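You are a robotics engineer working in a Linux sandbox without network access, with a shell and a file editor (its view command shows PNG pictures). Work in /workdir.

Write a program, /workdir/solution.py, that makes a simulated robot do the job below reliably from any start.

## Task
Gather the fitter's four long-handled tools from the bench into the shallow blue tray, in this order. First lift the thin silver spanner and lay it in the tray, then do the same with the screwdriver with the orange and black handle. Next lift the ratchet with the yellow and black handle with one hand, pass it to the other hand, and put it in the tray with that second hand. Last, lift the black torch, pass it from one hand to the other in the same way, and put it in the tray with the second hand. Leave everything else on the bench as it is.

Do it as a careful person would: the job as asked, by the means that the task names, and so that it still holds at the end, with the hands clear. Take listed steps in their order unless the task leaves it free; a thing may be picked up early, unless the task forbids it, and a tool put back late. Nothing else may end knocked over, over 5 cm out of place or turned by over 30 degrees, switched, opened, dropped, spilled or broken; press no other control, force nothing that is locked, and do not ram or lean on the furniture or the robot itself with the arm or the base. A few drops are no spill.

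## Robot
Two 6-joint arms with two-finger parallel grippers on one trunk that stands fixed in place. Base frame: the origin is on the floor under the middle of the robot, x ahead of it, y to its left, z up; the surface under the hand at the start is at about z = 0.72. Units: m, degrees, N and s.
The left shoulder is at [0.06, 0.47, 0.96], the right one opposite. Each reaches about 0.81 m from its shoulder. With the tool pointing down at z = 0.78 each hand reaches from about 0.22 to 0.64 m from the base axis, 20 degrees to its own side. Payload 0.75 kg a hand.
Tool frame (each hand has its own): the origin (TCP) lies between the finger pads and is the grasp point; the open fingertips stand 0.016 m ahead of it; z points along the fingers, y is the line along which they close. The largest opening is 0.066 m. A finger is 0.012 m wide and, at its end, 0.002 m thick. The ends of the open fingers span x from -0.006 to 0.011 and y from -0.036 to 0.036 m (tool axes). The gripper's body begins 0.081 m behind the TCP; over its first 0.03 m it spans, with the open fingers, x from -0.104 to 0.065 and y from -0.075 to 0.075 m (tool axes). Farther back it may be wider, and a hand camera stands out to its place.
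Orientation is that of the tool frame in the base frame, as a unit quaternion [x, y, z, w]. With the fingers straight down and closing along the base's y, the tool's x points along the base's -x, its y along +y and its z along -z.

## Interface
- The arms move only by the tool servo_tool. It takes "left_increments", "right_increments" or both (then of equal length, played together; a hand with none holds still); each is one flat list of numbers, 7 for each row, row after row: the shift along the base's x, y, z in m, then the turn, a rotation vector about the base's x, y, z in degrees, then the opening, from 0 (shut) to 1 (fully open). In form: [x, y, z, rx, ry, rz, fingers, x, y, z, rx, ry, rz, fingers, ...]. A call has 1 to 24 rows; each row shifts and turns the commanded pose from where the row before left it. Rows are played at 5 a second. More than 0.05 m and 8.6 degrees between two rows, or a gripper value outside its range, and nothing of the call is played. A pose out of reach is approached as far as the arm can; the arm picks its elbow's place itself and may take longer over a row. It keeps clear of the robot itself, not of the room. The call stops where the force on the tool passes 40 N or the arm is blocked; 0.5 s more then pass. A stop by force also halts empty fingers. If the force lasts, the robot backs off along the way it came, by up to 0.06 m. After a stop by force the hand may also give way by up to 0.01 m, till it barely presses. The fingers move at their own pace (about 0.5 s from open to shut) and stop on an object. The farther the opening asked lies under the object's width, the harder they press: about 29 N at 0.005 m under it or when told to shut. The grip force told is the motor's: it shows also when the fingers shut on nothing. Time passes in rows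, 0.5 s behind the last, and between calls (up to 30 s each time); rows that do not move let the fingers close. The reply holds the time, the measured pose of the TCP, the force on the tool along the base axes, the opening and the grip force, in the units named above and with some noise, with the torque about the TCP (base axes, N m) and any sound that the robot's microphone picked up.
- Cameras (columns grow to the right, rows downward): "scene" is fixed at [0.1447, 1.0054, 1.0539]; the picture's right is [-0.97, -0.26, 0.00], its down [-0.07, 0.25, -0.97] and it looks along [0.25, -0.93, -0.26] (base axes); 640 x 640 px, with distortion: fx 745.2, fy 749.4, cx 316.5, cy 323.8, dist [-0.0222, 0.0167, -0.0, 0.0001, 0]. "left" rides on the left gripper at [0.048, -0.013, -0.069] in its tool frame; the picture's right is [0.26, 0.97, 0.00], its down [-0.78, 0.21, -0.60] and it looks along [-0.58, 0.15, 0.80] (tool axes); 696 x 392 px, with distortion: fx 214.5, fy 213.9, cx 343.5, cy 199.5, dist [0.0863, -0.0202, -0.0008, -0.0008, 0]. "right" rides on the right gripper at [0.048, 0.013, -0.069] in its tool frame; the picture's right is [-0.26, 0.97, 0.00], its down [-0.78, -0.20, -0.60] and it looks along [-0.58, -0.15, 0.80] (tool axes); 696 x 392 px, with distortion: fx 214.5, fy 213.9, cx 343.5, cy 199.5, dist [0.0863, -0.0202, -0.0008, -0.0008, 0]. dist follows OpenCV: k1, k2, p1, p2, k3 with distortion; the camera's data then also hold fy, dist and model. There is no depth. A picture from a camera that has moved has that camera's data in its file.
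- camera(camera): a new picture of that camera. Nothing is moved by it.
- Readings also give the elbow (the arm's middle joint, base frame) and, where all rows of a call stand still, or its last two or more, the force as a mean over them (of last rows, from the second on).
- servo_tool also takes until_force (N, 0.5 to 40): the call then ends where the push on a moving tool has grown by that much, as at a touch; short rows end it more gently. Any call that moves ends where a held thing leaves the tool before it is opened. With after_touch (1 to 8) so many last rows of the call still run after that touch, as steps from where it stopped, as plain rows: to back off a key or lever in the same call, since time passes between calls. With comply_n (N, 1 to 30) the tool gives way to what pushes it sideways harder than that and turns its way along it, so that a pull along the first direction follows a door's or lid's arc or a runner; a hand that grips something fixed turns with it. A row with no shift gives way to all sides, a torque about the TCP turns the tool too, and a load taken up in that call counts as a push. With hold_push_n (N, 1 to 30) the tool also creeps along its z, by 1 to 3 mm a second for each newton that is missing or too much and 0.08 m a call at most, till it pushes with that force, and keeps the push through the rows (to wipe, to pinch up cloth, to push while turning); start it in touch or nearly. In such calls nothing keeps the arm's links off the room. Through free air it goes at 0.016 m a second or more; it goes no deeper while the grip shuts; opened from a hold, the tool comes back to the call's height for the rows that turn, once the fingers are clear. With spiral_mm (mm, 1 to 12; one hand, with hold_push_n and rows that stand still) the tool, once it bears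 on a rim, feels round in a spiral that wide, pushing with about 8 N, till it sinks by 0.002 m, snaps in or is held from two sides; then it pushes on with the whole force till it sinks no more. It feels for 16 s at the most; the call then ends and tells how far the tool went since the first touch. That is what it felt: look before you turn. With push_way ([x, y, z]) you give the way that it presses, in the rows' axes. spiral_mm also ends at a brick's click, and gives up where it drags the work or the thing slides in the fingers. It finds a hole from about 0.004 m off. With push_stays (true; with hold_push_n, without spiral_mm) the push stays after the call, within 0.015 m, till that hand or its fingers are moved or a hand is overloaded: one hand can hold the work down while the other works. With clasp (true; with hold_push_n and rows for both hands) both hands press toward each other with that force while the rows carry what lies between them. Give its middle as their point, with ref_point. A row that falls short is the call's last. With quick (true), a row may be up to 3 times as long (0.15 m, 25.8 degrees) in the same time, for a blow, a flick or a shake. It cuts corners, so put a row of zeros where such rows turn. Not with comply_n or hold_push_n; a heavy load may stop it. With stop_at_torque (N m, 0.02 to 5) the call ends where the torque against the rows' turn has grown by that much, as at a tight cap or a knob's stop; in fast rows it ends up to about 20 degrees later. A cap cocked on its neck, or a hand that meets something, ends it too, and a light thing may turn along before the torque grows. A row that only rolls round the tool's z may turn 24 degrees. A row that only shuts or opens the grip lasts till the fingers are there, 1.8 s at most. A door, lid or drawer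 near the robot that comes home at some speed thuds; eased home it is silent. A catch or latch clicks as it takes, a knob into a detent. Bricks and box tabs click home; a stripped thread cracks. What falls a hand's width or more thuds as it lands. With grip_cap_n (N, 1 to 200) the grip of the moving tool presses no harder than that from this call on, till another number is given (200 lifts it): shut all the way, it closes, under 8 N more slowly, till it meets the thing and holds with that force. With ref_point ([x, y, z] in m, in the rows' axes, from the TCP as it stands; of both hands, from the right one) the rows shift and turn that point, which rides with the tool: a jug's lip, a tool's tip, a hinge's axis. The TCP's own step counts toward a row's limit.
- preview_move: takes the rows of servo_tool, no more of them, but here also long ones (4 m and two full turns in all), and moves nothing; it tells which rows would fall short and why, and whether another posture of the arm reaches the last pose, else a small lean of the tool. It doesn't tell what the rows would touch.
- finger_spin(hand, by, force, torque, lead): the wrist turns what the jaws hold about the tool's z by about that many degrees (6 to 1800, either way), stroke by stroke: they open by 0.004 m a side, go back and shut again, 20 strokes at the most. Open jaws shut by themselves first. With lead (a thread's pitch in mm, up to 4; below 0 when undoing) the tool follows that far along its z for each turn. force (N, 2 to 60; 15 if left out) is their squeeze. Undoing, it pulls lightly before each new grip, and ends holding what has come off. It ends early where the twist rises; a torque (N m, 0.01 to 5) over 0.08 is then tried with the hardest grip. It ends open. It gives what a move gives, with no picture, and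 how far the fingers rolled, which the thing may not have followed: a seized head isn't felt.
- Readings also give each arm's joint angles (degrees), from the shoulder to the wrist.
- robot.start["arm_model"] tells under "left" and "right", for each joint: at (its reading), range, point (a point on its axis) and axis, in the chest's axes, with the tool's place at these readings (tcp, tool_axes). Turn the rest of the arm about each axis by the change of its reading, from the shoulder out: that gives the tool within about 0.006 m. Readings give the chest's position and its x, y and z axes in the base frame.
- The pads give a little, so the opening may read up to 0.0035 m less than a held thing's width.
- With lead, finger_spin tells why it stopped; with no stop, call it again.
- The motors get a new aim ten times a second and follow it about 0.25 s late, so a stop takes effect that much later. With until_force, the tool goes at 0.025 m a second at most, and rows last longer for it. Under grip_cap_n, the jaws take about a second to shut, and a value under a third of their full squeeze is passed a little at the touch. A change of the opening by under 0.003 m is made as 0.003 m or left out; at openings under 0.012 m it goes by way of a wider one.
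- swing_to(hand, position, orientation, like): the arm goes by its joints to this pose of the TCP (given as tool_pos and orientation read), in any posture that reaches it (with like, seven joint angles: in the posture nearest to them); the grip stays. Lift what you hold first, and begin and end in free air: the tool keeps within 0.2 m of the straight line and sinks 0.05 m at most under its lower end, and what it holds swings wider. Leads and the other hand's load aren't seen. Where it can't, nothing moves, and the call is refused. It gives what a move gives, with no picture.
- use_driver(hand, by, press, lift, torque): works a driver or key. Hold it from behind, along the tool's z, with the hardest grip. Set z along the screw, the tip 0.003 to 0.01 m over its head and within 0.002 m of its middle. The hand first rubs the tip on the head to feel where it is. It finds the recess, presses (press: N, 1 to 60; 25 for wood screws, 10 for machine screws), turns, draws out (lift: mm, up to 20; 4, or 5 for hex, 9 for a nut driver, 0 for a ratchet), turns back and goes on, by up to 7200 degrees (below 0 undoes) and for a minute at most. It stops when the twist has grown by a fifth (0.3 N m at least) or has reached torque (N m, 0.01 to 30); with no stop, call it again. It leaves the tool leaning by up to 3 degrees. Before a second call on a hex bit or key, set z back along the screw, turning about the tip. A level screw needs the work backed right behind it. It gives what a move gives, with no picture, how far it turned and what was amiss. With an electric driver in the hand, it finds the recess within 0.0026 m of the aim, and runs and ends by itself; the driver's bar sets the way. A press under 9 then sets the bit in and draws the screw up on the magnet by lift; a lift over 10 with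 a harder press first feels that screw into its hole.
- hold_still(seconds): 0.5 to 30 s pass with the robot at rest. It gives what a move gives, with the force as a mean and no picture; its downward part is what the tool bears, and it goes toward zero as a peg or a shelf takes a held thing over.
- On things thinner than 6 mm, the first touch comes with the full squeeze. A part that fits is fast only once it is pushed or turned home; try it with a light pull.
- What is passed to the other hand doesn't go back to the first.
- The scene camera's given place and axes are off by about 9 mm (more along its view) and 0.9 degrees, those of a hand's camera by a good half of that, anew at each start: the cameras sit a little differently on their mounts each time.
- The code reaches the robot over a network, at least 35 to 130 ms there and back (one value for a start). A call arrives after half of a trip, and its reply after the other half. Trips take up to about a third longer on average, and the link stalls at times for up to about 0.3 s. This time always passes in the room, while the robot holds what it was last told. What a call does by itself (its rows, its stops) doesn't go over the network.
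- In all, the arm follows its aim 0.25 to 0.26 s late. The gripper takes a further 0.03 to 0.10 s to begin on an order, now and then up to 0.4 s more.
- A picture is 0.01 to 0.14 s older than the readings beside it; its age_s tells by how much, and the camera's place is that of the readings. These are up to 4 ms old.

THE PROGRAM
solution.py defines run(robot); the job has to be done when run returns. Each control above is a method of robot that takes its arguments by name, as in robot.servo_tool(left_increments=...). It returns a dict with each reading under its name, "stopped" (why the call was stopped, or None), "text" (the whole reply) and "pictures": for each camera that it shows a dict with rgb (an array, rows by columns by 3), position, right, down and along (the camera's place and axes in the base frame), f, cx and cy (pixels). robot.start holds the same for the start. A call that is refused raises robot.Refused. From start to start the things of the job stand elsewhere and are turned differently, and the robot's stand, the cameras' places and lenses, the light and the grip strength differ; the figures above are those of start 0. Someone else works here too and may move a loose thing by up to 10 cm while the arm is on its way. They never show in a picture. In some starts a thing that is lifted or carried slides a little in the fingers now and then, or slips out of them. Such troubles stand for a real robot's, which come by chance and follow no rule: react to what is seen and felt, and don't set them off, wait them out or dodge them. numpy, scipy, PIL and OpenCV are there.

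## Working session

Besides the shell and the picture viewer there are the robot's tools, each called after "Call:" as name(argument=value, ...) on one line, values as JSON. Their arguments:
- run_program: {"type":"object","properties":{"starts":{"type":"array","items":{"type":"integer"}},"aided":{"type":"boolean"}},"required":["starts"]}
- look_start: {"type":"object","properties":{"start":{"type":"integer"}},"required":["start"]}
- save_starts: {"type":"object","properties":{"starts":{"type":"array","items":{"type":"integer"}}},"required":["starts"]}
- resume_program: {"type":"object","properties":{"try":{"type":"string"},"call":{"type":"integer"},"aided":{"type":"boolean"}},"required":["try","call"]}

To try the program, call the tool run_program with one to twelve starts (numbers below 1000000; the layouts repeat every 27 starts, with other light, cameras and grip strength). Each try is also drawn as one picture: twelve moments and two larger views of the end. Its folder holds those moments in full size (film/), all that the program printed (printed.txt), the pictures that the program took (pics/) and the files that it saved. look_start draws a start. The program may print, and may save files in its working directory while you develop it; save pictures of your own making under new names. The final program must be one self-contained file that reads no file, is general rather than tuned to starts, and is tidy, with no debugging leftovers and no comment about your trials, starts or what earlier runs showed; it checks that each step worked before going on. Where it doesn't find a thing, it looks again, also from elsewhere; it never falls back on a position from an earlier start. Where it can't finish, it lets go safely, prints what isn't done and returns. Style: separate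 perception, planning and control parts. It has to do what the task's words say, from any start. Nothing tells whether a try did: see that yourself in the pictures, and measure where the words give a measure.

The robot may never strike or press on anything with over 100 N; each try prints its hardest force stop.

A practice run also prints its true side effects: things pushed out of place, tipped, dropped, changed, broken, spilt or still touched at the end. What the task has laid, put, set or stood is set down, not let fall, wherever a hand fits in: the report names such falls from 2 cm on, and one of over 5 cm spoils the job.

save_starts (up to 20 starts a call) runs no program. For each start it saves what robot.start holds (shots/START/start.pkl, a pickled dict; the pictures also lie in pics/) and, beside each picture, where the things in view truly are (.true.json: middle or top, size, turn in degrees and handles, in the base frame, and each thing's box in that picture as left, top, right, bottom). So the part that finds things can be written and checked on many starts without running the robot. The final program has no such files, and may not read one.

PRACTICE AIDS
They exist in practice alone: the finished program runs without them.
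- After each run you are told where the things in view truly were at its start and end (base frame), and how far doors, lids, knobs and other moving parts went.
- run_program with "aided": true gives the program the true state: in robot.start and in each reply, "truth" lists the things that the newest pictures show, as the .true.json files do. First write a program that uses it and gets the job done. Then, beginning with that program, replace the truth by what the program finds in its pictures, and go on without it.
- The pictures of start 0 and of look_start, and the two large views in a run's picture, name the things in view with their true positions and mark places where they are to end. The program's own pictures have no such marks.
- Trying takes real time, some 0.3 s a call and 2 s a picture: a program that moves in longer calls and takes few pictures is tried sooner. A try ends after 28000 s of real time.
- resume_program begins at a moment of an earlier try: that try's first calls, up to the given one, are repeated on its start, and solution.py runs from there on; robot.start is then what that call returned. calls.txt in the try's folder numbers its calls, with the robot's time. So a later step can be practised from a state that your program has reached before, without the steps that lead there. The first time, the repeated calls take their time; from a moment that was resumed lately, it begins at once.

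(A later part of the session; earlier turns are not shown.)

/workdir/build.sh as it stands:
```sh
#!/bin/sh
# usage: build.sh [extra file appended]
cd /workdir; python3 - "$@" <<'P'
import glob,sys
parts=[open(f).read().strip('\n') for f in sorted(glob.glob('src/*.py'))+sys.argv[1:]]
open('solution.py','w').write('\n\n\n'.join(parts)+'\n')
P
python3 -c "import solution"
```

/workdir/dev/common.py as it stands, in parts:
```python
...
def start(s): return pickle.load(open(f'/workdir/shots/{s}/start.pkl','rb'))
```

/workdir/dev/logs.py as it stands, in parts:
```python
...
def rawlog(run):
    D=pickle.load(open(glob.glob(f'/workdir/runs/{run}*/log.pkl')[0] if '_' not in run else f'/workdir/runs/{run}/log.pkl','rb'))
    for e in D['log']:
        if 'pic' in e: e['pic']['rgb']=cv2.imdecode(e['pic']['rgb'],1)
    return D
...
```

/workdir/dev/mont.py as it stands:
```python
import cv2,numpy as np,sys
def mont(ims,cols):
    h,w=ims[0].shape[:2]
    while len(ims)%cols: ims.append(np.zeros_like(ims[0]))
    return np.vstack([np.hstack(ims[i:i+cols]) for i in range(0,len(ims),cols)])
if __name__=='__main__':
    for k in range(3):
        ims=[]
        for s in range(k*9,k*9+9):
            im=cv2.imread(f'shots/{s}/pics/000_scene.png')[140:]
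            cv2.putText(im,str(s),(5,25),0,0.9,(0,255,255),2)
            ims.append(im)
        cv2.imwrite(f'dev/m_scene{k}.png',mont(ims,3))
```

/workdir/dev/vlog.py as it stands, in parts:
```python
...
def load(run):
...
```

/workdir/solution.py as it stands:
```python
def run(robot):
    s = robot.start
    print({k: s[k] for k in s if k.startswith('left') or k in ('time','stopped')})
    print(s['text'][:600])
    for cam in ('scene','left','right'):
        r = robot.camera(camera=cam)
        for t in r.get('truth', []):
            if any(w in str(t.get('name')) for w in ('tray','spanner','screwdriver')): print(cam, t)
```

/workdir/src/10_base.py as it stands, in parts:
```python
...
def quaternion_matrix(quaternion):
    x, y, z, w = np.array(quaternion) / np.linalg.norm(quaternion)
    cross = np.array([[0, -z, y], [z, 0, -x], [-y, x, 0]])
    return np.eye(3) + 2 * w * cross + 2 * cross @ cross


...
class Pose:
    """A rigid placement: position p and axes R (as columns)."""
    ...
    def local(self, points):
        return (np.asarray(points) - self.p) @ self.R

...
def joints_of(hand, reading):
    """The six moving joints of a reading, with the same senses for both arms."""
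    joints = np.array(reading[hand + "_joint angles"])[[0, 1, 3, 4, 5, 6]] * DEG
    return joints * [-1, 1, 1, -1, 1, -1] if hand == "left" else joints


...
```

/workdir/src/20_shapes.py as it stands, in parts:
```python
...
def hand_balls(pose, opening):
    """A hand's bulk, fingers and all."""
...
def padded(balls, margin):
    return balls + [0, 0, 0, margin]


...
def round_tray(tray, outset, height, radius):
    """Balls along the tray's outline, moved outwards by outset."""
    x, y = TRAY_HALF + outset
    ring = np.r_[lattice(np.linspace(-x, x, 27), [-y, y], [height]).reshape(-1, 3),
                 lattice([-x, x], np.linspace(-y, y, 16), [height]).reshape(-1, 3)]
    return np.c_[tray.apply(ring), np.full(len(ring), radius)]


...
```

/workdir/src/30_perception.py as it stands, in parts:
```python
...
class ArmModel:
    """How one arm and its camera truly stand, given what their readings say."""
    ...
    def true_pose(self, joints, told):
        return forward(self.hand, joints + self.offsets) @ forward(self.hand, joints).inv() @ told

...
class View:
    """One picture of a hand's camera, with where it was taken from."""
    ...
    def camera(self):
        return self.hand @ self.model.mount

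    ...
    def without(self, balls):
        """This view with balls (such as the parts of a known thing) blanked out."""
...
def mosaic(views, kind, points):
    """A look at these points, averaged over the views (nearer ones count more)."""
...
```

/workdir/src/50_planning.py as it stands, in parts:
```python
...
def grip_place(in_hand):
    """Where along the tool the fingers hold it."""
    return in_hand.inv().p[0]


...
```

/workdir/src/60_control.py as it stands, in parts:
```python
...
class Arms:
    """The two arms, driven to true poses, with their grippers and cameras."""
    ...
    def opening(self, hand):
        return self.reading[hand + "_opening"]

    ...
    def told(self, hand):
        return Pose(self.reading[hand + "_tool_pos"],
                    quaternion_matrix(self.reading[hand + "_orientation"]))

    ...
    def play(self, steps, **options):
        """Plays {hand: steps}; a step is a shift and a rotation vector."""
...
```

Call:
resume_program(try="025_start205", call=88, aided=true)

```text
start 205: the program ran to its end; ended at 166 s after 3 calls; force stops 0; side effects: screwdriver is still touched; picture: runs/028_start205/film.png
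truly, at the start (base frame, m): spanner middle [0.405, -0.291, 0.724], turned 11.0 degrees; work tray top [0.346, 0.024, 0.722], turned -146.0 degrees; cross screwdriver middle [0.381, 0.378, 0.735], turned 17.0 degrees; ratchet middle [0.504, 0.253, 0.736], turned -176.0 degrees; work tray middle [0.346, 0.024, 0.731], turned -146.0 degrees; torch middle [0.292, 0.558, 0.742], turned 169.0 degrees; cleaner spray bottle trigger middle [0.554, -0.155, 0.9], turned to -0.0 degrees (shut 0.0, open 20.0); cleaner spray bottle middle [0.57, -0.182, 0.832], turned -60.0 degrees; rubber stamp middle [0.58, 0.468, 0.759], turned -80.0 degrees; metal sleeve middle [0.61, 0.348, 0.755], turned -90.0 degrees; red-taped reject bush middle [0.63, -0.01, 0.756], turned -90.0 degrees; oil bottle cap middle [0.58, -0.352, 0.897], turned -90.0 degrees; grooved bush middle [0.65, 0.11, 0.756], turned -90.0 degrees; way oil bottle middle [0.58, -0.352, 0.811], turned -90.0 degrees; marker pen middle [0.705, 0.55, 0.729], turned -96.0 degrees
truly, at the end (base frame, m): spanner middle [0.357, 0.005, 0.728], turned -146.0 degrees; work tray top [0.346, 0.024, 0.722], turned -146.0 degrees; cross screwdriver middle [0.451, 0.326, 0.736], turned 15.0 degrees; ratchet middle [0.504, 0.253, 0.736], turned -176.0 degrees; work tray middle [0.346, 0.024, 0.731], turned -146.0 degrees; torch middle [0.292, 0.558, 0.742], turned 169.0 degrees; metal sleeve middle [0.61, 0.348, 0.755], turned -90.0 degrees; rubber stamp middle [0.58, 0.468, 0.759], turned -80.0 degrees; grooved bush middle [0.65, 0.11, 0.756], turned -90.0 degrees; oil bottle cap middle [0.58, -0.352, 0.897], turned -90.0 degrees; way oil bottle middle [0.58, -0.352, 0.811], turned -90.0 degrees; marker pen middle [0.705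, 0.55, 0.729], turned -96.0 degrees; cleaner spray bottle trigger middle [0.554, -0.155, 0.9], turned to -0.0 degrees (shut 0.0, open 20.0); red-taped reject bush middle [0.63, -0.01, 0.756], turned -90.0 degrees; white wiper cloth middle [0.822, 0.278, 0.723], its own corners [[0.7, 0.38, 0.725], [0.718, 0.163, 0.723], [0.937, 0.18, 0.724], [0.92, 0.397, 0.723]], 100% lying open; cleaner spray bottle middle [0.57, -0.182, 0.832], turned -60.0 degrees
truly, parts that move: cleaner spray bottle trigger turns from 0 (shut) to 20 (open) degrees: -0 at the start, -0 to -0 on the way, -0 at the end; gauge plunger slides from 0 (shut) to 14 (open) mm: -0 at the start, -0 to -0 on the way, -0 at the end; parts scale tare button slides from 0 (shut) to 2 (open) mm: -0 at the start, -0 to -0 on the way, -0 at the end
], "left joints allow a turn about the tool's z of": [200.0, -140.0]}
time: 165.4
left_tool_pos: [0.4075, 0.3113, 0.7379]
left_orientation: [-0.058, 0.998, 0.014, -0.015]
left_force: [-0.2, -0.4, 6.2]
left_mean force: [0.79, -0.64, 7.07]
left_moment: [-0.1, -0.09, -0.02]
left_opening: 0.0308
left_grip_force: 32.5
left_joint angles: [24.9, 32.9, 0.0, 110.9, -0.9, 38.5, 32.3]
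left_elbow: [0.253, 0.3799, 1.18]
right_tool_pos: [0.2715, -0.3999, 1.0003]
right_orientation: [-0.126, 0.992, -0.008, 0.006]
right_force: [4.6, 1.0, -1.6]
right_mean force: [4.63, 1.94, -0.99]
right_moment: [0.04, -0.09, 0.04]
right_opening: 0.0658
right_grip_force: 0.1
right_joint angles: [
scene {'name': 'spanner', 'centre': [0.357, 0.005, 0.728], 'size': [0.174, 0.03, 0.009], 'yaw': -146.0, 'tilt': 1, 'foot_top_z': [0.722, 0.733], 'handles': [[0.356, 0.005, 0.728]]}
scene {'name': 'work tray', 'top': [0.346, 0.024, 0.722], 'size': [0.23, 0.12], 'yaw': -146.0}
scene {'name': 'cross screwdriver', 'centre': [0.451, 0.326, 0.736], 'size': [0.204, 0.034, 0.031], 'yaw': 15.0, 'tilt': 42, 'foot_top_z': [0.71, 0.761], 'handles': [[0.396, 0.311, 0.737]]}
scene {'name': 'work tray', 'centre': [0.346, 0.024, 0.731], 'size': [0.26, 0.15, 0.022], 'yaw': -146.0, 'tilt': 0, 'foot_top_z': [0.72, 0.742]}
left {'name': 'spanner', 'centre': [0.357, 0.005, 0.728], 'size': [0.174, 0.03, 0.009], 'yaw': -146.0, 'tilt': 1, 'foot_top_z': [0.722, 0.733], 'handles': [[0.356, 0.005, 0.728]]}
left {'name': 'work tray', 'top': [0.346, 0.024, 0.722], 'size': [0.23, 0.12], 'yaw': -146.0}
left {'name': 'cross screwdriver', 'centre': [0.451, 0.326, 0.736], 'size': [0.204, 0.034, 0.031], 'yaw': 15.0, 'tilt': 42, 'foot_top_z': [0.71, 0.761], 'handles': [[0.396, 0.311, 0.737]]}
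left {'name': 'work tray', 'centre': [0.346, 0.024, 0.731], 'size': [0.26, 0.15, 0.022], 'yaw': -146.0, 'tilt': 0, 'foot_top_z': [0.72, 0.742]}
right {'name': 'spanner', 'centre': [0.357, 0.005, 0.728], 'size': [0.174, 0.03, 0.009], 'yaw': -146.0, 'tilt': 1, 'foot_top_z': [0.722, 0.733], 'handles': [[0.356, 0.005, 0.728]]}
right {'name': 'work tray', 'top': [0.346, 0.024, 0.722], 'size': [0.23, 0.12], 'yaw': -146.0}
right {'name': 'cross screwdriver', 'centre': [0.451, 0.326, 0.736], 'size': [0.204, 0.034, 0.031], 'yaw': 15.0, 'tilt': 42, 'foot_top_z': [0.71, 0.761], 'handles': [[0.396, 0.311, 0.737]]}
right {'name': 'work tray', 'centre': [0.346, 0.024, 0.731], 'size': [0.26, 0.15, 0.022], 'yaw': -146.0, 'tilt': 0, 'foot_top_z': [0.72, 0.742]}
```

```bash
cd /workdir && ./build.sh && cat dev/tslip.py dev/logs.py dev/spy.py; ls runs | sed 's/_start.*//' | sort | uniq -c | tr '\n' ' '
```

```text
from logs import *
for run in sys.argv[1:]:
    D=pickle.load(open(f'../runs/{run}/log.pkl','rb')); L=D['log']; tool=''; last=None
    for i,e in enumerate(L):
        tool=e.get('tool') or tool
        if e['tag']=='call' and 'left the tool' in (e['reading']['stopped'] or ''):
            h='left' if '(left hand' in e['reading']['stopped'] else 'right'
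            print(run,i,tool,e['where'][-3:],h,'z',round(e['reading'][h+'_tool_pos'][2],3),'before',round(next(x for x in L[i-1::-1] if x['tag']=='call')['reading'][h+'_opening'],4),e['reading']['stopped'][11:17])
        t=next((t for t in e.get('truth') or [] if t['name']=='work tray' and 'centre' in t),None)
        if t:
            if last is not None and np.linalg.norm(np.subtract(t['centre'],last))>.0045: print(run,i,tool,e['tag'],'tray moved',np.subtract(t['centre'],last)[:2]*1000)
            last=t['centre']
import sys,pickle; sys.path.insert(0,'/workdir')
import numpy as np,cv2,glob
from mont import mont
np.set_printoptions(linewidth=200,suppress=True,precision=3)
def rawlog(run):
    D=pickle.load(open(glob.glob(f'/workdir/runs/{run}*/log.pkl')[0] if '_' not in run else f'/workdir/runs/{run}/log.pkl','rb'))
    for e in D['log']:
        if 'pic' in e: e['pic']['rgb']=cv2.imdecode(e['pic']['rgb'],1)
    return D
def sheet(run,sel,cols=3,out='/workdir/dev/a.png',scale=.75):
    L=rawlog(run)['log']; ims=[]
    for i,e in enumerate(L):
        if 'pic' in e and sel(i,e):
            im=cv2.resize(e['pic']['rgb'][...,::-1],None,fx=scale,fy=scale,interpolation=cv2.INTER_AREA); cv2.putText(im,f"{i} {e['tag']} {e['hand']} {e.get('tool','')}",(5,im.shape[0]-8),0,.6,(0,255,255),2); ims.append(im)
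    cv2.imwrite(out,mont(ims,cols))
if __name__=='__main__': sheet(sys.argv[1],eval('lambda i,e:'+sys.argv[2]),*(int(a) for a in sys.argv[3:4]))
import pickle, traceback, time
LOG=[]
def _where(): return [f.name for f in traceback.extract_stack()[:-2] if f.name not in('f','run','<module>','play','_w')][-4:]
class Spy:
    def __init__(s,robot): s.r=robot; s.start=robot.start; s.Refused=robot.Refused; s.job=None
    def __getattr__(s,n):
        def f(**kw):
            r=getattr(s.r,n)(**kw); j=s.job
            if n!='camera': LOG.append(dict(tag='call',name=n,kw=kw,reading={k:x for k,x in r.items() if k not in('pictures','truth')},where=_where()))
            else:
                h=kw['camera']; p=dict(r['pictures'][h]); p['rgb']=cv2.imencode('.png',p['rgb'])[1]; w=_where()
                LOG.append(dict(tag=w[-2],where=w,hand=h,pic=p,reading={k:x for k,x in j.arms.reading.items() if k not in('pictures','truth')},truth=r.get('truth'),tool=getattr(j,'cur',''),
                    load=j.load and (j.load.hand,j.load.in_hand.p,j.load.in_hand.R),places={t.name:(q.p,q.R) for t,q in j.places.items()},laid=[t.name for t in j.laid],tray=j.tray and (j.tray.p,j.tray.R)))
            return r
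        return f
NOTES=[]
def note(*a): NOTES.append((len(LOG),' '.join(str(x) for x in a)))
def _fmt(s): return 'None' if s is None else f"{s.agreement:.2f}/{s.seen:.2f} at {s.pose.p.round(3)} {s.pose.yaw/DEG:.0f}"
def _wrap(owner,name,show):
    g=globals(); fn=g[name] if owner is None else getattr(owner,name)
    def _w(*a,**k):
        t=time.process_time(); r=fn(*a,**k); note(name,show(r,*a),f'[{time.process_time()-t:.1f}s]'); return r
    if owner is None: g[name]=_w
    else: setattr(owner,name,_w)
_wrap(None,'search_tool',lambda r,t,v,*a:f"{t.name} {len(v)} {_fmt(r)}")
_wrap(None,'fit_offered',lambda r,t,v,p,x:f"{t.name} {_fmt(r)}"+(f" d {(p.local(r.pose.apply([x,0,0]))*1000-[x*1000,0,0]).round()} swing {((r.pose.yaw-p.yaw)/DEG+180)%360-180:.0f} x {x:.3f}" if r else ''))
_wrap(None,'still_there',lambda r,t,v,p:f"{t.name} {r} {_fmt(refine(t,[v],p,(0.001,0.0015,0.7*DEG)))}")
_wrap(None,'calibrate',lambda r,*a:f"{r[1]} {r[0].p.round(3)} {r[0].yaw/DEG:.1f}")
_wrap(None,'find_posts',lambda r,*a:len(r))
_wrap(None,"fit_tray",lambda r,v,t:(r and f"{(t.local(r.p)*1000).round()} {(r.yaw-t.yaw)/DEG:.1f}",len(v)))
_wrap(None,'plan_pass',lambda r,*a:f"{r[0].p} {r[0].yaw/DEG:.0f} cost {r[1]:.1f}")
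_wrap(Arms,'close_in',lambda r,s,h,t:f"{h} short {r*1000:.1f} off {(t.local(s.pose(h).p)*1000).round()}")
_wrap(Arms,'set_opening',lambda r,s,h,o:f"{h} {o:.3f} -> {r}")
_wrap(Job,'plan_grasp',lambda r,s,t,h,l:f"{t.name} {h}>{l} cost {r.cost:.1f} open {r.opening:.3f} tilt {np.arccos(min(1,-r.pose.R[2,2]))/DEG:.0f}")
_wrap(Job,'plan_laying',lambda r,s,h,t,g:f"{t.name} {h} cost {r.cost:.1f} at {(s.tray.local(r.place.p)*1000).round()} tilt {np.arccos(min(1,-r.pose.R[2,2]))/DEG:.0f}")
_wrap(None,'lies_in',lambda r,tr,t,p:f"{t.name} {r} {(tr.local(p.p)*1000).round()} {((p.yaw-tr.yaw)/DEG+90)%180-90:.0f}")
_fetch=Job.fetch
def _f(s,t): s.cur=t.name; note('====',t.name); _fetch(s,t)
Job.fetch=_f
_print=print
def _say(*a): note('>>>>',*a); _print(*[str(x)[:150] for x in a])
def run(robot):
    globals()['print']=_say
    spy=Spy(robot); j=spy.job=Job(spy)
    try: j.run()
    finally: pickle.dump(dict(log=LOG,notes=NOTES,start={k:v for k,v in robot.start.items()},models={h:(m.offsets,m.mount.p,m.mount.R) for h,m in j.arms.models.items()},tray=(j.tray.p,j.tray.R),posts=j.posts),open('log.pkl','wb'))
      1 002       1 004       3 005       2 006       1 007       1 008       2 009       1 010       1 011       1 012       6 013       7 014       6 015       6 016       6 017       6 018       6 019       6 020       6 021       6 022       6 023       7 024       6 025       1 026       1 027       1 028 
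```

```bash
cd /workdir/dev && cat > tswing.py <<'P'
from logs import *
from solution import *
import os
NAME={'spanner':'spanner','screwdriver':'cross screwdriver','ratchet':'ratchet','torch':'torch'}
TL={t.name:t for t in TOOLS}
runs=sorted(os.path.basename(os.path.dirname(p)) for p in glob.glob('../runs/0[12]*/log.pkl') if os.path.basename(os.path.dirname(p))>'013')
for run in runs:
    D=pickle.load(open(f'../runs/{run}/log.pkl','rb')); L=D['log']
    if 'models' not in D: continue
    M={h:ArmModel(h,D['start']) for h in HANDS}
    for h in HANDS: M[h].offsets=D['models'][h][0]
    out=[];prev=None
    for i,e in enumerate(L):
        if e['tag']=='call' or not e.get('load'): continue
        t=next((t for t in e.get('truth') or [] if t['name']==NAME.get(e['tool'])),None)
        if not t: continue
        key=(e['tool'],e['tag'],e['load'][0])
        if key==prev: continue
        prev=key
        h=e['load'][0]; r=e['reading']; P=M[h].true_pose(joints_of(h,r),Pose(r[h+'_tool_pos'],quaternion_matrix(r[h+'_orientation'])))
        B=P@Pose(*e['load'][1:]); c=np.array(t['centre']); d=B.local(c)
        tool=TL[e['tool']]; x=grip_place(Pose(*e['load'][1:]))
        ft=t['foot_top_z']; hd=np.array(t['handles'][0]) if t.get('handles') else c
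        ax=hd-c; n=np.linalg.norm(ax)
        ang=np.arccos(min(1,abs(ax@B.R[:,0])/n))/DEG if n>.02 else np.nan
        out.append(f"{e['tool'][:3]}:{e['tag'][:3]} {ang:.0f}/{np.linalg.norm(d)*1000:.0f}/{(ft[1]-ft[0])*1000:.0f}")
    print(run,' '.join(out))
P
python3 tswing.py 2>&1 | cut -c1-220
```

```text
013_start14 spa:lay nan/1/10 scr:exa 7/7/67 scr:lay 6/6/63 rat:exa 6/4/38 rat:lay 8/14/43 tor:exa 7/5/49 tor:lay 8/5/71
013_start18 spa:lay nan/7/16 scr:exa 2/6/37 scr:lay 5/8/51 rat:exa 5/5/37 rat:lay 2/6/37 tor:exa 8/6/47 tor:lay 10/7/67
013_start24 
013_start26 spa:lay nan/9/18 scr:exa 4/9/38 scr:lay 5/10/62 rat:exa 6/9/38 rat:lay 3/9/42 tor:exa 10/9/46 tor:lay 9/8/60
013_start3 spa:lay nan/8/13 scr:exa 27/25/46 scr:lay 4/5/62 rat:exa 25/7/39 rat:lay 3/11/38 tor:exa 4/2/49 tor:lay 8/3/68
013_start7 spa:lay nan/16/17 scr:lay 3/14/41 rat:exa 1/17/37 rat:lay 9/27/87 tor:exa 7/19/49 tor:lay 8/14/73
014_start28 spa:lay nan/5/12 scr:exa 2/6/41 scr:lay 4/6/53 rat:exa 3/6/38 rat:lay 2/11/64 tor:exa 8/3/52 tor:lay 7/5/77
014_start29 spa:lay nan/8/21 scr:exa 4/2/48 scr:lay 6/8/69 rat:exa 5/7/39 rat:lay 5/10/39 tor:exa 8/12/60 tor:lay 8/5/52
014_start31 spa:lay nan/8/15 scr:exa 2/5/40 scr:lay 3/11/44 rat:exa 1/8/38 rat:lay 9/11/57 tor:exa 8/5/49 tor:lay 8/11/70
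014_start32 spa:lay nan/7/22 scr:lay 2/5/48 rat:exa 3/4/38 rat:lay 10/3/58 tor:exa 10/4/50 tor:lay 9/4/81
014_start33 spa:lay nan/3/16 scr:lay 3/7/35 rat:exa 4/3/37 rat:lay 5/8/43 tor:exa 5/4/50 tor:lay 10/5/71
014_start35 spa:lay nan/6/11 scr:exa 1/11/41 scr:lay 5/12/53 rat:exa 4/9/41 rat:lay 8/9/55 tor:exa 10/13/49 tor:lay 8/12/70
014_start51 spa:lay nan/3/28 spa:lay nan/8/11 scr:lay 3/8/58 rat:exa 1/6/38 rat:lay 4/4/52 tor:exa 10/9/51 tor:lay 10/9/77
015_start37 spa:wat nan/6/11 scr:exa 4/9/39 scr:wat 6/9/62 rat:exa 5/9/40 rat:wat 10/11/55 tor:exa 10/16/52 tor:wat 9/8/74
015_start38 spa:wat nan/3/11 scr:wat 3/7/32 rat:exa 4/3/42 rat:wat 4/9/38 tor:exa 11/17/62 tor:wat 9/7/78
015_start56 spa:wat nan/4/12 scr:exa 3/4/50 scr:wat 5/4/60 rat:exa 4/3/42 rat:wat 5/6/41 tor:exa 7/7/50 tor:wat 8/5/70
015_start59 spa:wat nan/6/10 scr:wat 3/5/32 rat:exa 7/5/46 rat:wat 5/6/50 tor:exa 7/4/56 tor:wat 8/3/68
015_start60 spa:wat nan/6/12 scr:wat 3/5/33 rat:exa 4/3/42 rat:wat 7/5/44 tor:exa 10/5/48 tor:wat 12/8/67
015_start78 spa:wat nan/3/37 scr:wat 2/6/37 rat:exa 3/8/44 rat:wat 7/5/51 tor:exa 8/9/49 tor:wat 11/10/75
016_start12 spa:wat nan/9/12 scr:wat 3/5/32 rat:exa 5/8/42 rat:wat 7/10/45 tor:exa 8/11/50 tor:wat 8/11/71
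016_start13 spa:wat nan/4/14 scr:wat 2/9/36 rat:exa 1/4/41 rat:wat 5/11/41 tor:exa 6/6/51 tor:wat 8/3/71
016_start15 spa:wat nan/9/11 scr:exa 0/6/37 scr:wat 3/6/58 rat:exa 4/4/37 rat:wat 8/9/46 tor:exa 10/7/51 tor:wat 9/10/68
016_start16 spa:wat nan/10/15 scr:wat 2/8/33 rat:exa 4/9/41 rat:wat 5/9/41 tor:exa 9/7/55 tor:wat 6/12/75
016_start17 spa:wat nan/10/10 scr:wat 3/5/33 rat:exa 4/1/40 rat:wat 3/5/49 tor:exa 9/3/50 tor:wat 8/6/74
016_start9 spa:wat nan/9/14 scr:wat 2/7/34 rat:exa 6/9/42 rat:wat 11/11/62 tor:exa 8/6/49 tor:wat 8/9/71
017_start19 spa:wat nan/7/10 scr:exa 4/7/46 scr:wat 6/8/62 rat:exa 5/8/37 rat:wat 4/7/43 tor:exa 8/8/49 tor:wat 8/10/72
017_start20 spa:wat nan/12/19 scr:wat 3/6/38 rat:exa 5/9/46 rat:wat 5/12/39 tor:exa 10/8/52 tor:wat 11/9/60
017_start21 spa:wat nan/5/13 scr:exa 2/1/39 scr:wat 5/5/58 rat:exa 5/3/44 rat:wat 4/7/41 tor:exa 7/3/51 tor:wat 9/6/72
017_start22 spa:wat nan/16/14 scr:wat 6/14/62 rat:exa 1/9/39 rat:wat 7/14/44 tor:exa 6/6/48 tor:wat 6/13/72
017_start23 spa:wat nan/9/9 scr:exa 3/6/41 scr:wat 5/9/63 rat:exa 4/6/38 rat:wat 5/10/39 tor:exa 7/7/51 tor:wat 11/10/58
017_start25 spa:wat nan/3/21 scr:wat 4/5/35 rat:exa 2/4/42 rat:wat 5/3/44 tor:exa 8/2/52 tor:wat 8/4/66
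018_start105 spa:wat nan/4/27 scr:wat 2/10/35 rat:exa 4/8/39 rat:wat 5/7/50 tor:exa 8/10/70 tor:wat 8/9/71
018_start47 spa:wat nan/9/13 scr:wat 3/9/40 rat:exa 4/6/47 rat:wat 5/11/39 tor:exa 10/6/49 tor:wat 11/6/67
018_start49 spa:wat nan/11/16 scr:wat 2/11/41 rat:exa 5/9/42 rat:wat 6/15/40 tor:exa 10/14/53 tor:wat 15/12/118
018_start62 spa:wat nan/6/12 scr:exa 3/6/42 scr:wat 4/9/58 rat:exa 6/6/40 rat:wat 9/8/48 tor:exa 8/6/49 tor:wat 8/7/72
019_start42 spa:wat nan/5/12 scr:exa 2/9/38 scr:wat 6/8/61 rat:exa 1/6/40 rat:wat 7/14/48 tor:exa 10/9/48 tor:wat 9/3/72
019_start52 spa:wat nan/3/18 scr:wat 3/6/36 rat:exa 2/6/40 rat:wat 7/8/52 tor:exa 9/4/56 tor:wat 8/3/70
019_start54 spa:wat nan/7/12 scr:exa 3/10/37 scr:wat 6/10/59 rat:exa 5/8/38 rat:wat 7/12/46 tor:exa 7/10/50 tor:wat 11/9/63
019_start57 spa:wat nan/9/11 scr:exa 2/4/45 scr:wat 4/6/60 rat:exa 3/3/38 rat:wat 8/5/46 tor:exa 7/4/54 tor:wat 8/4/73
019_start58 spa:wat nan/8/10 scr:exa 3/5/38 scr:wat 4/9/58 rat:exa 11/10/43 rat:wat 5/13/39 tor:exa 6/6/49 tor:wat 8/10/69
019_start64 spa:wat nan/7/10 scr:exa 1/5/41 scr:wat 5/7/61 rat:exa 4/7/38 rat:wat 6/10/41 tor:exa 8/7/46 tor:wat 8/6/63
020_start55 spa:wat nan/4/12 scr:exa 2/11/39 scr:wat 8/14/40 rat:exa 4/11/41 rat:wat 4/9/43 tor:exa 8/13/53 tor:wat 11/6/63
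020_start61 spa:wat nan/10/12 scr:wat 3/13/36 rat:exa 1/13/43 rat:wat 8/13/49 tor:exa 7/13/49 tor:wat 4/24/88
020_start63 spa:wat nan/13/10 scr:wat 3/7/37 rat:exa 5/7/40 rat:wat 9/14/84 tor:exa 5/4/49 tor:wat 9/6/74
020_start65 spa:wat nan/2/12 scr:wat 2/5/39 rat:exa 4/3/42 rat:wat 1/8/59 tor:exa 8/2/51 tor:wat 11/5/62
020_start66 spa:wat nan/10/9 scr:wat 3/6/34 rat:exa 2/7/44 rat:wat 3/9/46 tor:exa 8/11/50 tor:wat 8/9/61
020_start67 spa:wat nan/4/16 scr:wat 3/3/34 rat:exa 5/2/39 rat:wat 6/4/43 tor:exa 6/4/51 tor:wat 9/5/70
021_start68 spa:wat nan/8/11 scr:exa 4/3/52 scr:wat 4/4/62 rat:exa 5/4/40 rat:wat 5/7/43 tor:exa 10/8/54 tor:wat 8/5/69
021_start69 spa:wat nan/7/11 scr:exa 3/10/40 scr:wat 6/8/65 rat:exa 8/6/44 rat:wat 4/6/38 tor:exa 8/6/51 tor:wat 9/9/67
021_start70 spa:wat nan/9/19 spa:wat nan/6/13 scr:wat 4/8/32 rat:exa 10/7/46 rat:wat 4/9/41 tor:exa 8/9/50 tor:wat 11/9/58
021_start71 spa:wat nan/7/12 scr:wat 2/6/32 rat:exa 2/3/42 rat:wat 7/3/45
021_start72 spa:wat nan/9/13 scr:exa 2/10/40 scr:wat 4/6/53 rat:exa 7/9/39 rat:wat 6/13/41 tor:exa 9/11/64 tor:wat 8/5/77
021_start73 spa:wat nan/5/12 scr:exa 3/7/38 scr:wat 4/6/56 rat:exa 5/8/38 rat:wat 3/4/49 tor:exa 8/7/50 tor:wat 8/5/64
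022_start106 spa:wat nan/2/17 scr:wat 4/6/37 rat:exa 5/3/38 rat:wat 3/5/53 tor:exa 7/4/50 tor:wat 9/4/69
022_start116 spa:wat nan/7/9 scr:exa 2/5/42 scr:wat 5/9/57 rat:exa 6/6/40 rat:wat 8/10/48 tor:exa 6/5/50 tor:wat 8/8/72
022_start124 spa:wat nan/6/16 scr:wat 2/7/37 rat:exa 6/7/38 rat:wat 13/19/88 tor:exa 8/4/50 tor:wat 8/6/73
022_start128 spa:wat nan/11/13 scr:wat 1/5/42 rat:exa 1/10/42 rat:wat 6/10/40 tor:exa 10/6/50 tor:wat 10/7/67
022_start132 spa:wat nan/4/29 scr:wat 3/10/36 rat:exa 1/6/42 rat:wat 2/2/56 tor:exa 6/4/50 tor:wat 9/10/71
022_start71 spa:wat nan/7/15 scr:wat 2/7/32 rat:exa 2/1/40 rat:wat 7/2/49 tor:exa 7/1/50 tor:wat 10/6/73
023_start109 spa:wat nan/5/14 scr:exa 2/12/44 scr:wat 5/6/59 rat:exa 6/8/39 rat:wat 9/6/50 tor:exa 7/12/51 tor:wat 10/7/55
023_start110 spa:wat nan/2/10 scr:exa 3/6/50 scr:wat 5/6/63 rat:exa 2/3/41 rat:wat 5/3/41 tor:exa 8/6/49 tor:wat 8/3/70
023_start111 spa:wat nan/9/9 scr:exa 2/4/48 scr:wat 5/7/64 rat:exa 6/2/37 rat:wat 5/8/39 tor:exa 7/3/55 tor:wat 8/3/72
023_start112 spa:wat nan/7/9 scr:exa 2/4/40 scr:wat 6/8/63 rat:exa 5/6/49 rat:wat 6/4/49 tor:exa 8/4/48 tor:wat 11/9/64
023_start159 spa:wat nan/5/38 scr:wat 2/8/33 rat:exa 4/9/39 rat:wat 4/6/49 tor:exa 9/9/49 tor:wat 10/7/72
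023_start186 spa:wat nan/5/28 scr:wat 1/9/47 rat:exa 5/7/39 rat:wat 1/8/63 tor:exa 8/10/57 tor:wat 5/10/64
024_start108 spa:wat nan/8/12 scr:exa 3/11/38 scr:wat 5/8/62 rat:exa 5/5/37 rat:wat 8/11/47 tor:exa 10/9/50 tor:wat 9/8/67
024_start113 spa:wat nan/4/9 scr:wat 3/4/33 rat:exa 4/3/47 rat:wat 5/5/49 tor:exa 7/1/49 tor:wat 8/3/65
024_start114 spa:wat nan/4/12 spa:wat nan/6/12 scr:wat 3/6/34 rat:exa 9/2/43 rat:wat 9/4/48 tor:exa 10/5/49 tor:wat 9/7/64
024_start115 spa:wat nan/9/12 scr:wat 4/12/37 rat:exa 2/15/45 rat:wat 4/10/43 tor:exa 10/16/51 tor:wat 9/13/69
024_start117 spa:wat nan/7/9 scr:wat 2/9/31 rat:exa 6/10/38 rat:wat 8/14/52 tor:exa 10/12/49 tor:wat 8/4/68
024_start118 spa:wat nan/8/10 scr:exa 2/8/38 scr:wat 8/15/70 rat:exa 4/8/38 rat:wat 5/10/43 tor:exa 7/8/59 tor:wat 8/11/65
024_start119 spa:wat nan/2/11 scr:wat 3/5/32 rat:exa 2/3/38 rat:wat 7/9/41 tor:exa 8/5/50 tor:wat 11/4/62
```

```bash
cd /workdir && cat > dev/probe.py <<'P'
def run(robot):
    arms=Arms(robot); arms.asked['left']=0.0
    goal=Pose([0.3989,0.1068,0.8465],quaternion_matrix([0.866,0.5,0.029,-0.014]))
    path=way('left',[arms.told('left'),goal],[0,1])
    print(len(path),[ (p.p.round(3).tolist(),round(np.arccos(-p.R[2,2])/DEG)) for p in path[::3]])
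    steps=arms.steps('left',path,0.043)
    print(len(steps))
    for i in range(0,len(steps),3):
        arms.play({'left':steps[i:i+3]})
        r=robot.camera(camera='scene')
        T={t['name']:t for t in r['truth'] if 'centre' in t}
        s=T.get('cross screwdriver',{}); print(i,arms.told('left').p,arms.opening('left'),s.get('centre'),s.get('handles'),s.get('tilt'),T['work tray']['centre'][:2],T['work tray']['yaw'])
P
./build.sh dev/probe.py
```

```text
(no output)
```

Call:
resume_program(try="025_start205", call=89, aided=true)

```text
start 205: the program crashed; ended at 168 s after 0 calls; force stops 0; side effects: screwdriver is still touched; picture: runs/029_start205/film.png
truly, at the start (base frame, m): spanner middle [0.405, -0.291, 0.724], turned 11.0 degrees; work tray top [0.346, 0.024, 0.722], turned -146.0 degrees; cross screwdriver middle [0.381, 0.378, 0.735], turned 17.0 degrees; ratchet middle [0.504, 0.253, 0.736], turned -176.0 degrees; work tray middle [0.346, 0.024, 0.731], turned -146.0 degrees; torch middle [0.292, 0.558, 0.742], turned 169.0 degrees; cleaner spray bottle trigger middle [0.554, -0.155, 0.9], turned to -0.0 degrees (shut 0.0, open 20.0); cleaner spray bottle middle [0.57, -0.182, 0.832], turned -60.0 degrees; rubber stamp middle [0.58, 0.468, 0.759], turned -80.0 degrees; metal sleeve middle [0.61, 0.348, 0.755], turned -90.0 degrees; red-taped reject bush middle [0.63, -0.01, 0.756], turned -90.0 degrees; oil bottle cap middle [0.58, -0.352, 0.897], turned -90.0 degrees; grooved bush middle [0.65, 0.11, 0.756], turned -90.0 degrees; way oil bottle middle [0.58, -0.352, 0.811], turned -90.0 degrees; marker pen middle [0.705, 0.55, 0.729], turned -96.0 degrees
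truly, at the end (base frame, m): spanner middle [0.357, 0.005, 0.728], turned -146.0 degrees; work tray top [0.346, 0.024, 0.722], turned -146.0 degrees; cross screwdriver middle [0.45, 0.326, 0.839], turned 15.0 degrees; ratchet middle [0.504, 0.253, 0.736], turned -176.0 degrees; work tray middle [0.346, 0.024, 0.731], turned -146.0 degrees; torch middle [0.292, 0.558, 0.742], turned 169.0 degrees; metal sleeve middle [0.61, 0.348, 0.755], turned -90.0 degrees; rubber stamp middle [0.58, 0.468, 0.759], turned -80.0 degrees; oil bottle cap middle [0.58, -0.352, 0.897], turned -90.0 degrees; grooved bush middle [0.65, 0.11, 0.756], turned -90.0 degrees; way oil bottle middle [0.58, -0.352, 0.811], turned -90.0 degrees; cleaner spray bottle trigger middle [0.554, -0.155, 0.9], turned to -0.0 degrees (shut 0.0, open 20.0); marker pen middle [0.705, 0.55, 0.729], turned -96.0 degrees; red-taped reject bush middle [0.63, -0.01, 0.756], turned -90.0 degrees; cleaner spray bottle middle [0.57, -0.182, 0.832], turned -60.0 degrees; white wiper cloth middle [0.822, 0.278, 0.723], its own corners [[0.7, 0.38, 0.725], [0.718, 0.163, 0.723], [0.937, 0.18, 0.724], [0.92, 0.397, 0.723]], 100% lying open
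truly, parts that move: cleaner spray bottle trigger turns from 0 (shut) to 20 (open) degrees: -0 at the start, -0 to -0 on the way, -0 at the end
Traceback (most recent call last):
  File "solution.py", line 2188, in run
    arms=Arms(robot); arms.asked['left']=0.0
  File "solution.py", line 1578, in __init__
    self.models = {hand: ArmModel(hand, robot.start) for hand in HANDS}
                         ~~~~~~~~^^^^^^^^^^^^^^^^^^^
  File "solution.py", line 353, in __init__
    self.told_mount = tcp.inv() @ camera_pose(start["pictures"][hand])
                                              ~~~~~~~~~~~~~~~~~^^^^^^
KeyError: 'left'
```

```bash
cd /workdir && cat > dev/probe.py <<'P'
def run(robot):
    robot.start['pictures']={h:robot.camera(camera=h)['pictures'][h] for h in HANDS}
    arms=Arms(robot); arms.asked['left']=0.0
    goal=Pose([0.3989,0.1068,0.8465],quaternion_matrix([0.866,0.5,0.029,-0.014]))
    path=way('left',[arms.told('left'),goal],[0,1])
    print(len(path),[ (p.p.round(3).tolist(),round(np.arccos(-p.R[2,2])/DEG)) for p in path[::3]])
    steps=arms.steps('left',path,0.043)
    print(len(steps))
    for i in range(0,len(steps),3):
        arms.play({'left':steps[i:i+3]})
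        r=robot.camera(camera='scene'); robot.camera(camera='left')
        T={t['name']:t for t in r['truth'] if 'centre' in t}
        s=T.get('cross screwdriver',{}); print(i,arms.told('left').p,arms.opening('left'),s.get('centre'),s.get('handles'),s.get('tilt'),T['work tray']['centre'][:2],T['work tray']['yaw'])
P
./build.sh dev/probe.py
```

```text
(no output)
```

Call:
resume_program(try="025_start205", call=89, aided=true)

```text
start 205: the program crashed; ended at 172 s after 9 calls; force stops 0; side effects: screwdriver was dropped, not set down; cross screwdriver was let fall 7 cm into its place; picture: runs/030_start205/film.png
truly, at the start (base frame, m): spanner middle [0.405, -0.291, 0.724], turned 11.0 degrees; work tray top [0.346, 0.024, 0.722], turned -146.0 degrees; cross screwdriver middle [0.381, 0.378, 0.735], turned 17.0 degrees; ratchet middle [0.504, 0.253, 0.736], turned -176.0 degrees; work tray middle [0.346, 0.024, 0.731], turned -146.0 degrees; torch middle [0.292, 0.558, 0.742], turned 169.0 degrees; cleaner spray bottle trigger middle [0.554, -0.155, 0.9], turned to -0.0 degrees (shut 0.0, open 20.0); cleaner spray bottle middle [0.57, -0.182, 0.832], turned -60.0 degrees; rubber stamp middle [0.58, 0.468, 0.759], turned -80.0 degrees; metal sleeve middle [0.61, 0.348, 0.755], turned -90.0 degrees; red-taped reject bush middle [0.63, -0.01, 0.756], turned -90.0 degrees; oil bottle cap middle [0.58, -0.352, 0.897], turned -90.0 degrees; grooved bush middle [0.65, 0.11, 0.756], turned -90.0 degrees; way oil bottle middle [0.58, -0.352, 0.811], turned -90.0 degrees; marker pen middle [0.705, 0.55, 0.729], turned -96.0 degrees
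truly, at the end (base frame, m): spanner middle [0.357, 0.005, 0.728], turned -146.0 degrees; work tray top [0.346, 0.024, 0.722], turned -146.0 degrees; cross screwdriver middle [0.358, 0.214, 0.735], turned -42.0 degrees; ratchet middle [0.504, 0.253, 0.736], turned -176.0 degrees; work tray middle [0.346, 0.024, 0.731], turned -146.0 degrees; torch middle [0.292, 0.558, 0.742], turned 169.0 degrees; metal sleeve middle [0.61, 0.348, 0.755], turned -90.0 degrees; grooved bush middle [0.65, 0.11, 0.756], turned -90.0 degrees; rubber stamp middle [0.58, 0.468, 0.759], turned -80.0 degrees; oil bottle cap middle [0.58, -0.352, 0.897], turned -90.0 degrees; red-taped reject bush middle [0.63, -0.01, 0.756], turned -90.0 degrees; way oil bottle middle [0.58, -0.352, 0.811], turned -90.0 degrees; cleaner spray bottle trigger middle [0.554, -0.155, 0.9], turned to -0.0 degrees (shut 0.0, open 20.0); cleaner spray bottle middle [0.57, -0.182, 0.832], turned -60.0 degrees; white wiper cloth middle [0.822, 0.278, 0.723], its own corners [[0.7, 0.38, 0.725], [0.718, 0.163, 0.723], [0.937, 0.18, 0.724], [0.92, 0.397, 0.723]], 100% lying open; marker pen middle [0.705, 0.55, 0.729], turned -96.0 degrees
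truly, parts that move: cleaner spray bottle trigger turns from 0 (shut) to 20 (open) degrees: -0 at the start, -0 to -0 on the way, -0 at the end
12 [([0.407, 0.296, 0.842], 3), ([0.405, 0.245, 0.843], 3), ([0.403, 0.193, 0.844], 3), ([0.4, 0.141, 0.846], 3)]
25
0 [0.4102 0.2947 0.8487] 0.0305 [0.454, 0.299, 0.847] [[0.398, 0.294, 0.848]] 43 [0.346, 0.024] -146.0
3 [0.4101 0.2692 0.8523] 0.0305 [0.454, 0.261, 0.851] [[0.398, 0.272, 0.851]] 44 [0.346, 0.024] -146.0
Traceback (most recent call last):
  File "solution.py", line 2196, in run
    arms.play({'left':steps[i:i+3]})
    ~~~~~~~~~^^^^^^^^^^^^^^^^^^^^^^^
  File "solution.py", line 1624, in play
    raise Stopped(self.reading["stopped"].split(";")[0])
<run_path>.Stopped: stopped in row 3 (left hand): the held thing left the tool
```

```bash
cd /workdir && ./build.sh && cd dev && cat > tdrop.py <<'P'
from logs import *
from solution import *
import os
NAME={'spanner':'spanner','screwdriver':'cross screwdriver','ratchet':'ratchet','torch':'torch'}
runs=sorted(os.path.basename(os.path.dirname(p)) for p in glob.glob('../runs/0[12]*/log.pkl') if os.path.basename(os.path.dirname(p))>'013')
nw=nf=0
for run in runs:
    D=pickle.load(open(f'../runs/{run}/log.pkl','rb')); L=D['log']; tool=''
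    for i,e in enumerate(L):
        tool=e.get('tool') or tool
        if e['tag']=='call' and 'left the tool' in (e['reading']['stopped'] or ''):
            h='left' if '(left hand' in e['reading']['stopped'] else 'right'
            t=next((t for x in L[i:] if x['tag']!='call' for t in x.get('truth') or [] if t['name']==NAME[tool]),None)
            p=np.array(e['reading'][h+'_tool_pos'])
            g=np.array(t['handles'][0] if tool=='screwdriver' else t['centre'])
            print(run,tool,e['where'][-4:-1],h,p,'->',g,'moved',round(np.linalg.norm((g-p)[:2])*1000))
    # lookouts that never settled
    groups=[];prev=None
    for i,e in enumerate(L):
        if e['tag']=='watch_tray':
            if prev is None or i-prev>5: groups.append([])
            groups[-1].append(i); prev=i
    for g in groups:
        ns=[n for k,n in D['notes'] if k==g[-1]+1 and n.startswith('fit_tray')]
        nw+=1
        if ns and ns[-1].startswith('fit_tray (None'): nf+=1; print('   UNSETTLED',run,L[g[0]]['tool'],g)
print(nw,nf)
P
python3 tdrop.py 2>&1 | cut -c1-200
```

```text
013_start3 spanner ['fetch', 'lift', 'rise'] right [ 0.318 -0.386  0.805] -> [ 0.319 -0.388  0.724] moved 2
014_start29 torch ['fetch', 'lift', 'rise'] left [0.446 0.394 0.831] -> [0.487 0.388 0.737] moved 42
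   UNSETTLED 015_start60 torch [175, 177, 179]
   UNSETTLED 015_start60 torch [187, 189, 191]
016_start12 spanner ['fetch', 'lift', 'rise'] right [ 0.306 -0.251  0.838] -> [ 0.308 -0.258  0.724] moved 7
017_start22 screwdriver ['fetch', 'lift', 'rise'] left [0.242 0.198 0.843] -> [0.367 0.221 0.735] moved 127
020_start63 spanner ['lay_in_tray', '_h', 'travel'] right [ 0.386 -0.219  0.842] -> [ 0.449 -0.191  0.724] moved 69
021_start72 torch ['hand_over', 'offer', 'travel'] left [0.398 0.325 0.865] -> [0.415 0.329 0.739] moved 17
022_start132 screwdriver ['fetch', 'lift', 'rise'] left [0.552 0.359 0.824] -> [0.56  0.361 0.735] moved 8
023_start112 ratchet ['fetch', 'lift', 'rise'] left [ 0.366 -0.021  0.813] -> [ 0.351 -0.043  0.736] moved 27
023_start112 ratchet ['fetch', 'lift', 'rise'] left [ 0.37  -0.024  0.816] -> [ 0.352 -0.047  0.736] moved 29
023_start186 torch ['fetch', 'lift', 'rise'] left [0.343 0.588 0.841] -> [0.368 0.638 0.736] moved 57
024_start114 spanner ['lower', 'close_in', 'close_in'] right [ 0.303 -0.043  0.752] -> [ 0.3   -0.039  0.728] moved 5
024_start114 torch ['hand_over', 'offer', 'travel'] left [0.393 0.462 0.854] -> [0.388 0.399 0.742] moved 63
024_start118 spanner ['fetch', 'lift', 'rise'] right [ 0.354 -0.42   0.843] -> [ 0.348 -0.427  0.724] moved 9
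024_start118 torch ['fetch', 'lift', 'rise'] left [0.369 0.474 0.821] -> [0.396 0.458 0.739] moved 31
314 2
```

```bash
cd /workdir/dev && cat ttray.py | head -30; cat > tshows.py <<'P'
from logs import *
from solution import *
import os
runs=sorted(os.path.basename(os.path.dirname(p)) for p in glob.glob('../runs/02[1-4]*/log.pkl'))
def stat(v,tray):
    b=mosaic([v],'blue',round_tray(tray,-0.005,TRAY_RIM/2,0.0)[:,:3]); s=b[np.isfinite(b)]
    return (s.mean() if len(s) else np.nan),len(s)/len(b)
R={'watch_tray':[],'check':[]}
for run in runs:
    D=rawlog(run); M={h:ArmModel(h,D['start']) for h in HANDS}
    for h in HANDS: M[h].offsets=D['models'][h][0]; M[h].mount=Pose(*D['models'][h][1:])
    for i,e in enumerate(D['log']):
        if e['tag']=='call': continue
        h=e['hand']; r=e['reading']; v=View(e['pic'],M[h],joints_of(h,r),r[h+'_opening'])
        k='watch_tray' if e['tag']=='watch_tray' else 'check' if 'check_laid' in e['where'] else None
        if not k:
            if i<30: v.white
            continue
        if k=='watch_tray':
            o=OTHER[h]; P=M[o].true_pose(joints_of(o,r),Pose(r[o+'_tool_pos'],quaternion_matrix(r[o+'_orientation'])))
            v=v.without(padded(hand_balls(P,r[o+'_opening']),.005))
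        T=Pose(*e['tray'])
        R[k].append([*stat(v,T),stat(v,T@Pose([.03,0,0]))[0],stat(v,T@Pose([0,.03,0]))[0],stat(v,T@Pose([0,.2,0]))[0]])
for k,a in R.items():
    print(k,len(a)); print(np.nanpercentile(a,[0,2,10,50,90,100],axis=0))
P
python3 tshows.py
```

```text
from vlog import *
ims=[]
for spec in sys.argv[1:]:
    run,idx=spec.split(':'); D,M,E,tray=load(run)
    for e in E:
        if str(e['k']) not in idx.split(','): continue
        v=e['view']; im=v.rgb[...,::-1].copy(); t=[x for n,x in e['T'].items() if 'tray' in n][0]; tr=Pose([*t['centre'][:2],BENCH],rot_z(t['yaw']*DEG)); est=Pose(*e['tray'])
        o=OTHER[e['hand']]; r=e['reading']; P=M[o].true_pose(joints_of(o,r),Pose(r[o+'_tool_pos'],quaternion_matrix(r[o+'_orientation'])))
        b=np.r_[hand_balls(P,r[o+'_opening']),np.c_[np.linspace(P.apply([0,0,-WRIST_TO_TCP]),r[o+'_elbow'],9),np.full(9,.04)]]
        if e['load']: b=np.r_[b,BY[e['tool']].balls(P@Pose(*e['load'][1:]))]
        v=v.without(padded(b,.005)); f=fit_tray([v],est)
        for p in v.lens.project(tray_outline(v,est)): cv2.circle(im,tuple(int(x) for x in p),1,(0,0,255),-1)
        for T,c in((tr,(0,255,0)),(f,(0,255,255))):
            if T:
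                for p in v.pixels(round_tray(T,0,TRAY_RIM,0)[:,:3]): cv2.circle(im,tuple(int(x) for x in p),1,c,-1)
        print(e['k'],e['hand'],f and (f.p-tr.p)*1000,v.hand.p); ims.append(im)
cv2.imwrite('a.png',mont(ims,2))
watch_tray 105
[[0.739 0.395 0.455 0.33  0.   ]
 [0.786 0.531 0.534 0.349 0.   ]
 [0.898 0.698 0.591 0.38  0.   ]
 [0.984 0.849 0.702 0.56  0.   ]
 [1.    0.965 0.815 0.765 0.   ]
 [1.    0.988 1.    0.953 0.09 ]]
check 148
[[0.355 0.488 0.296 0.079 0.   ]
 [0.553 0.499 0.462 0.219 0.   ]
 [0.763 0.547 0.509 0.295 0.   ]
 [0.914 0.721 0.713 0.503 0.   ]
 [1.    0.872 0.906 0.796 0.   ]
 [1.    0.942 0.995 0.892 0.002]]
```

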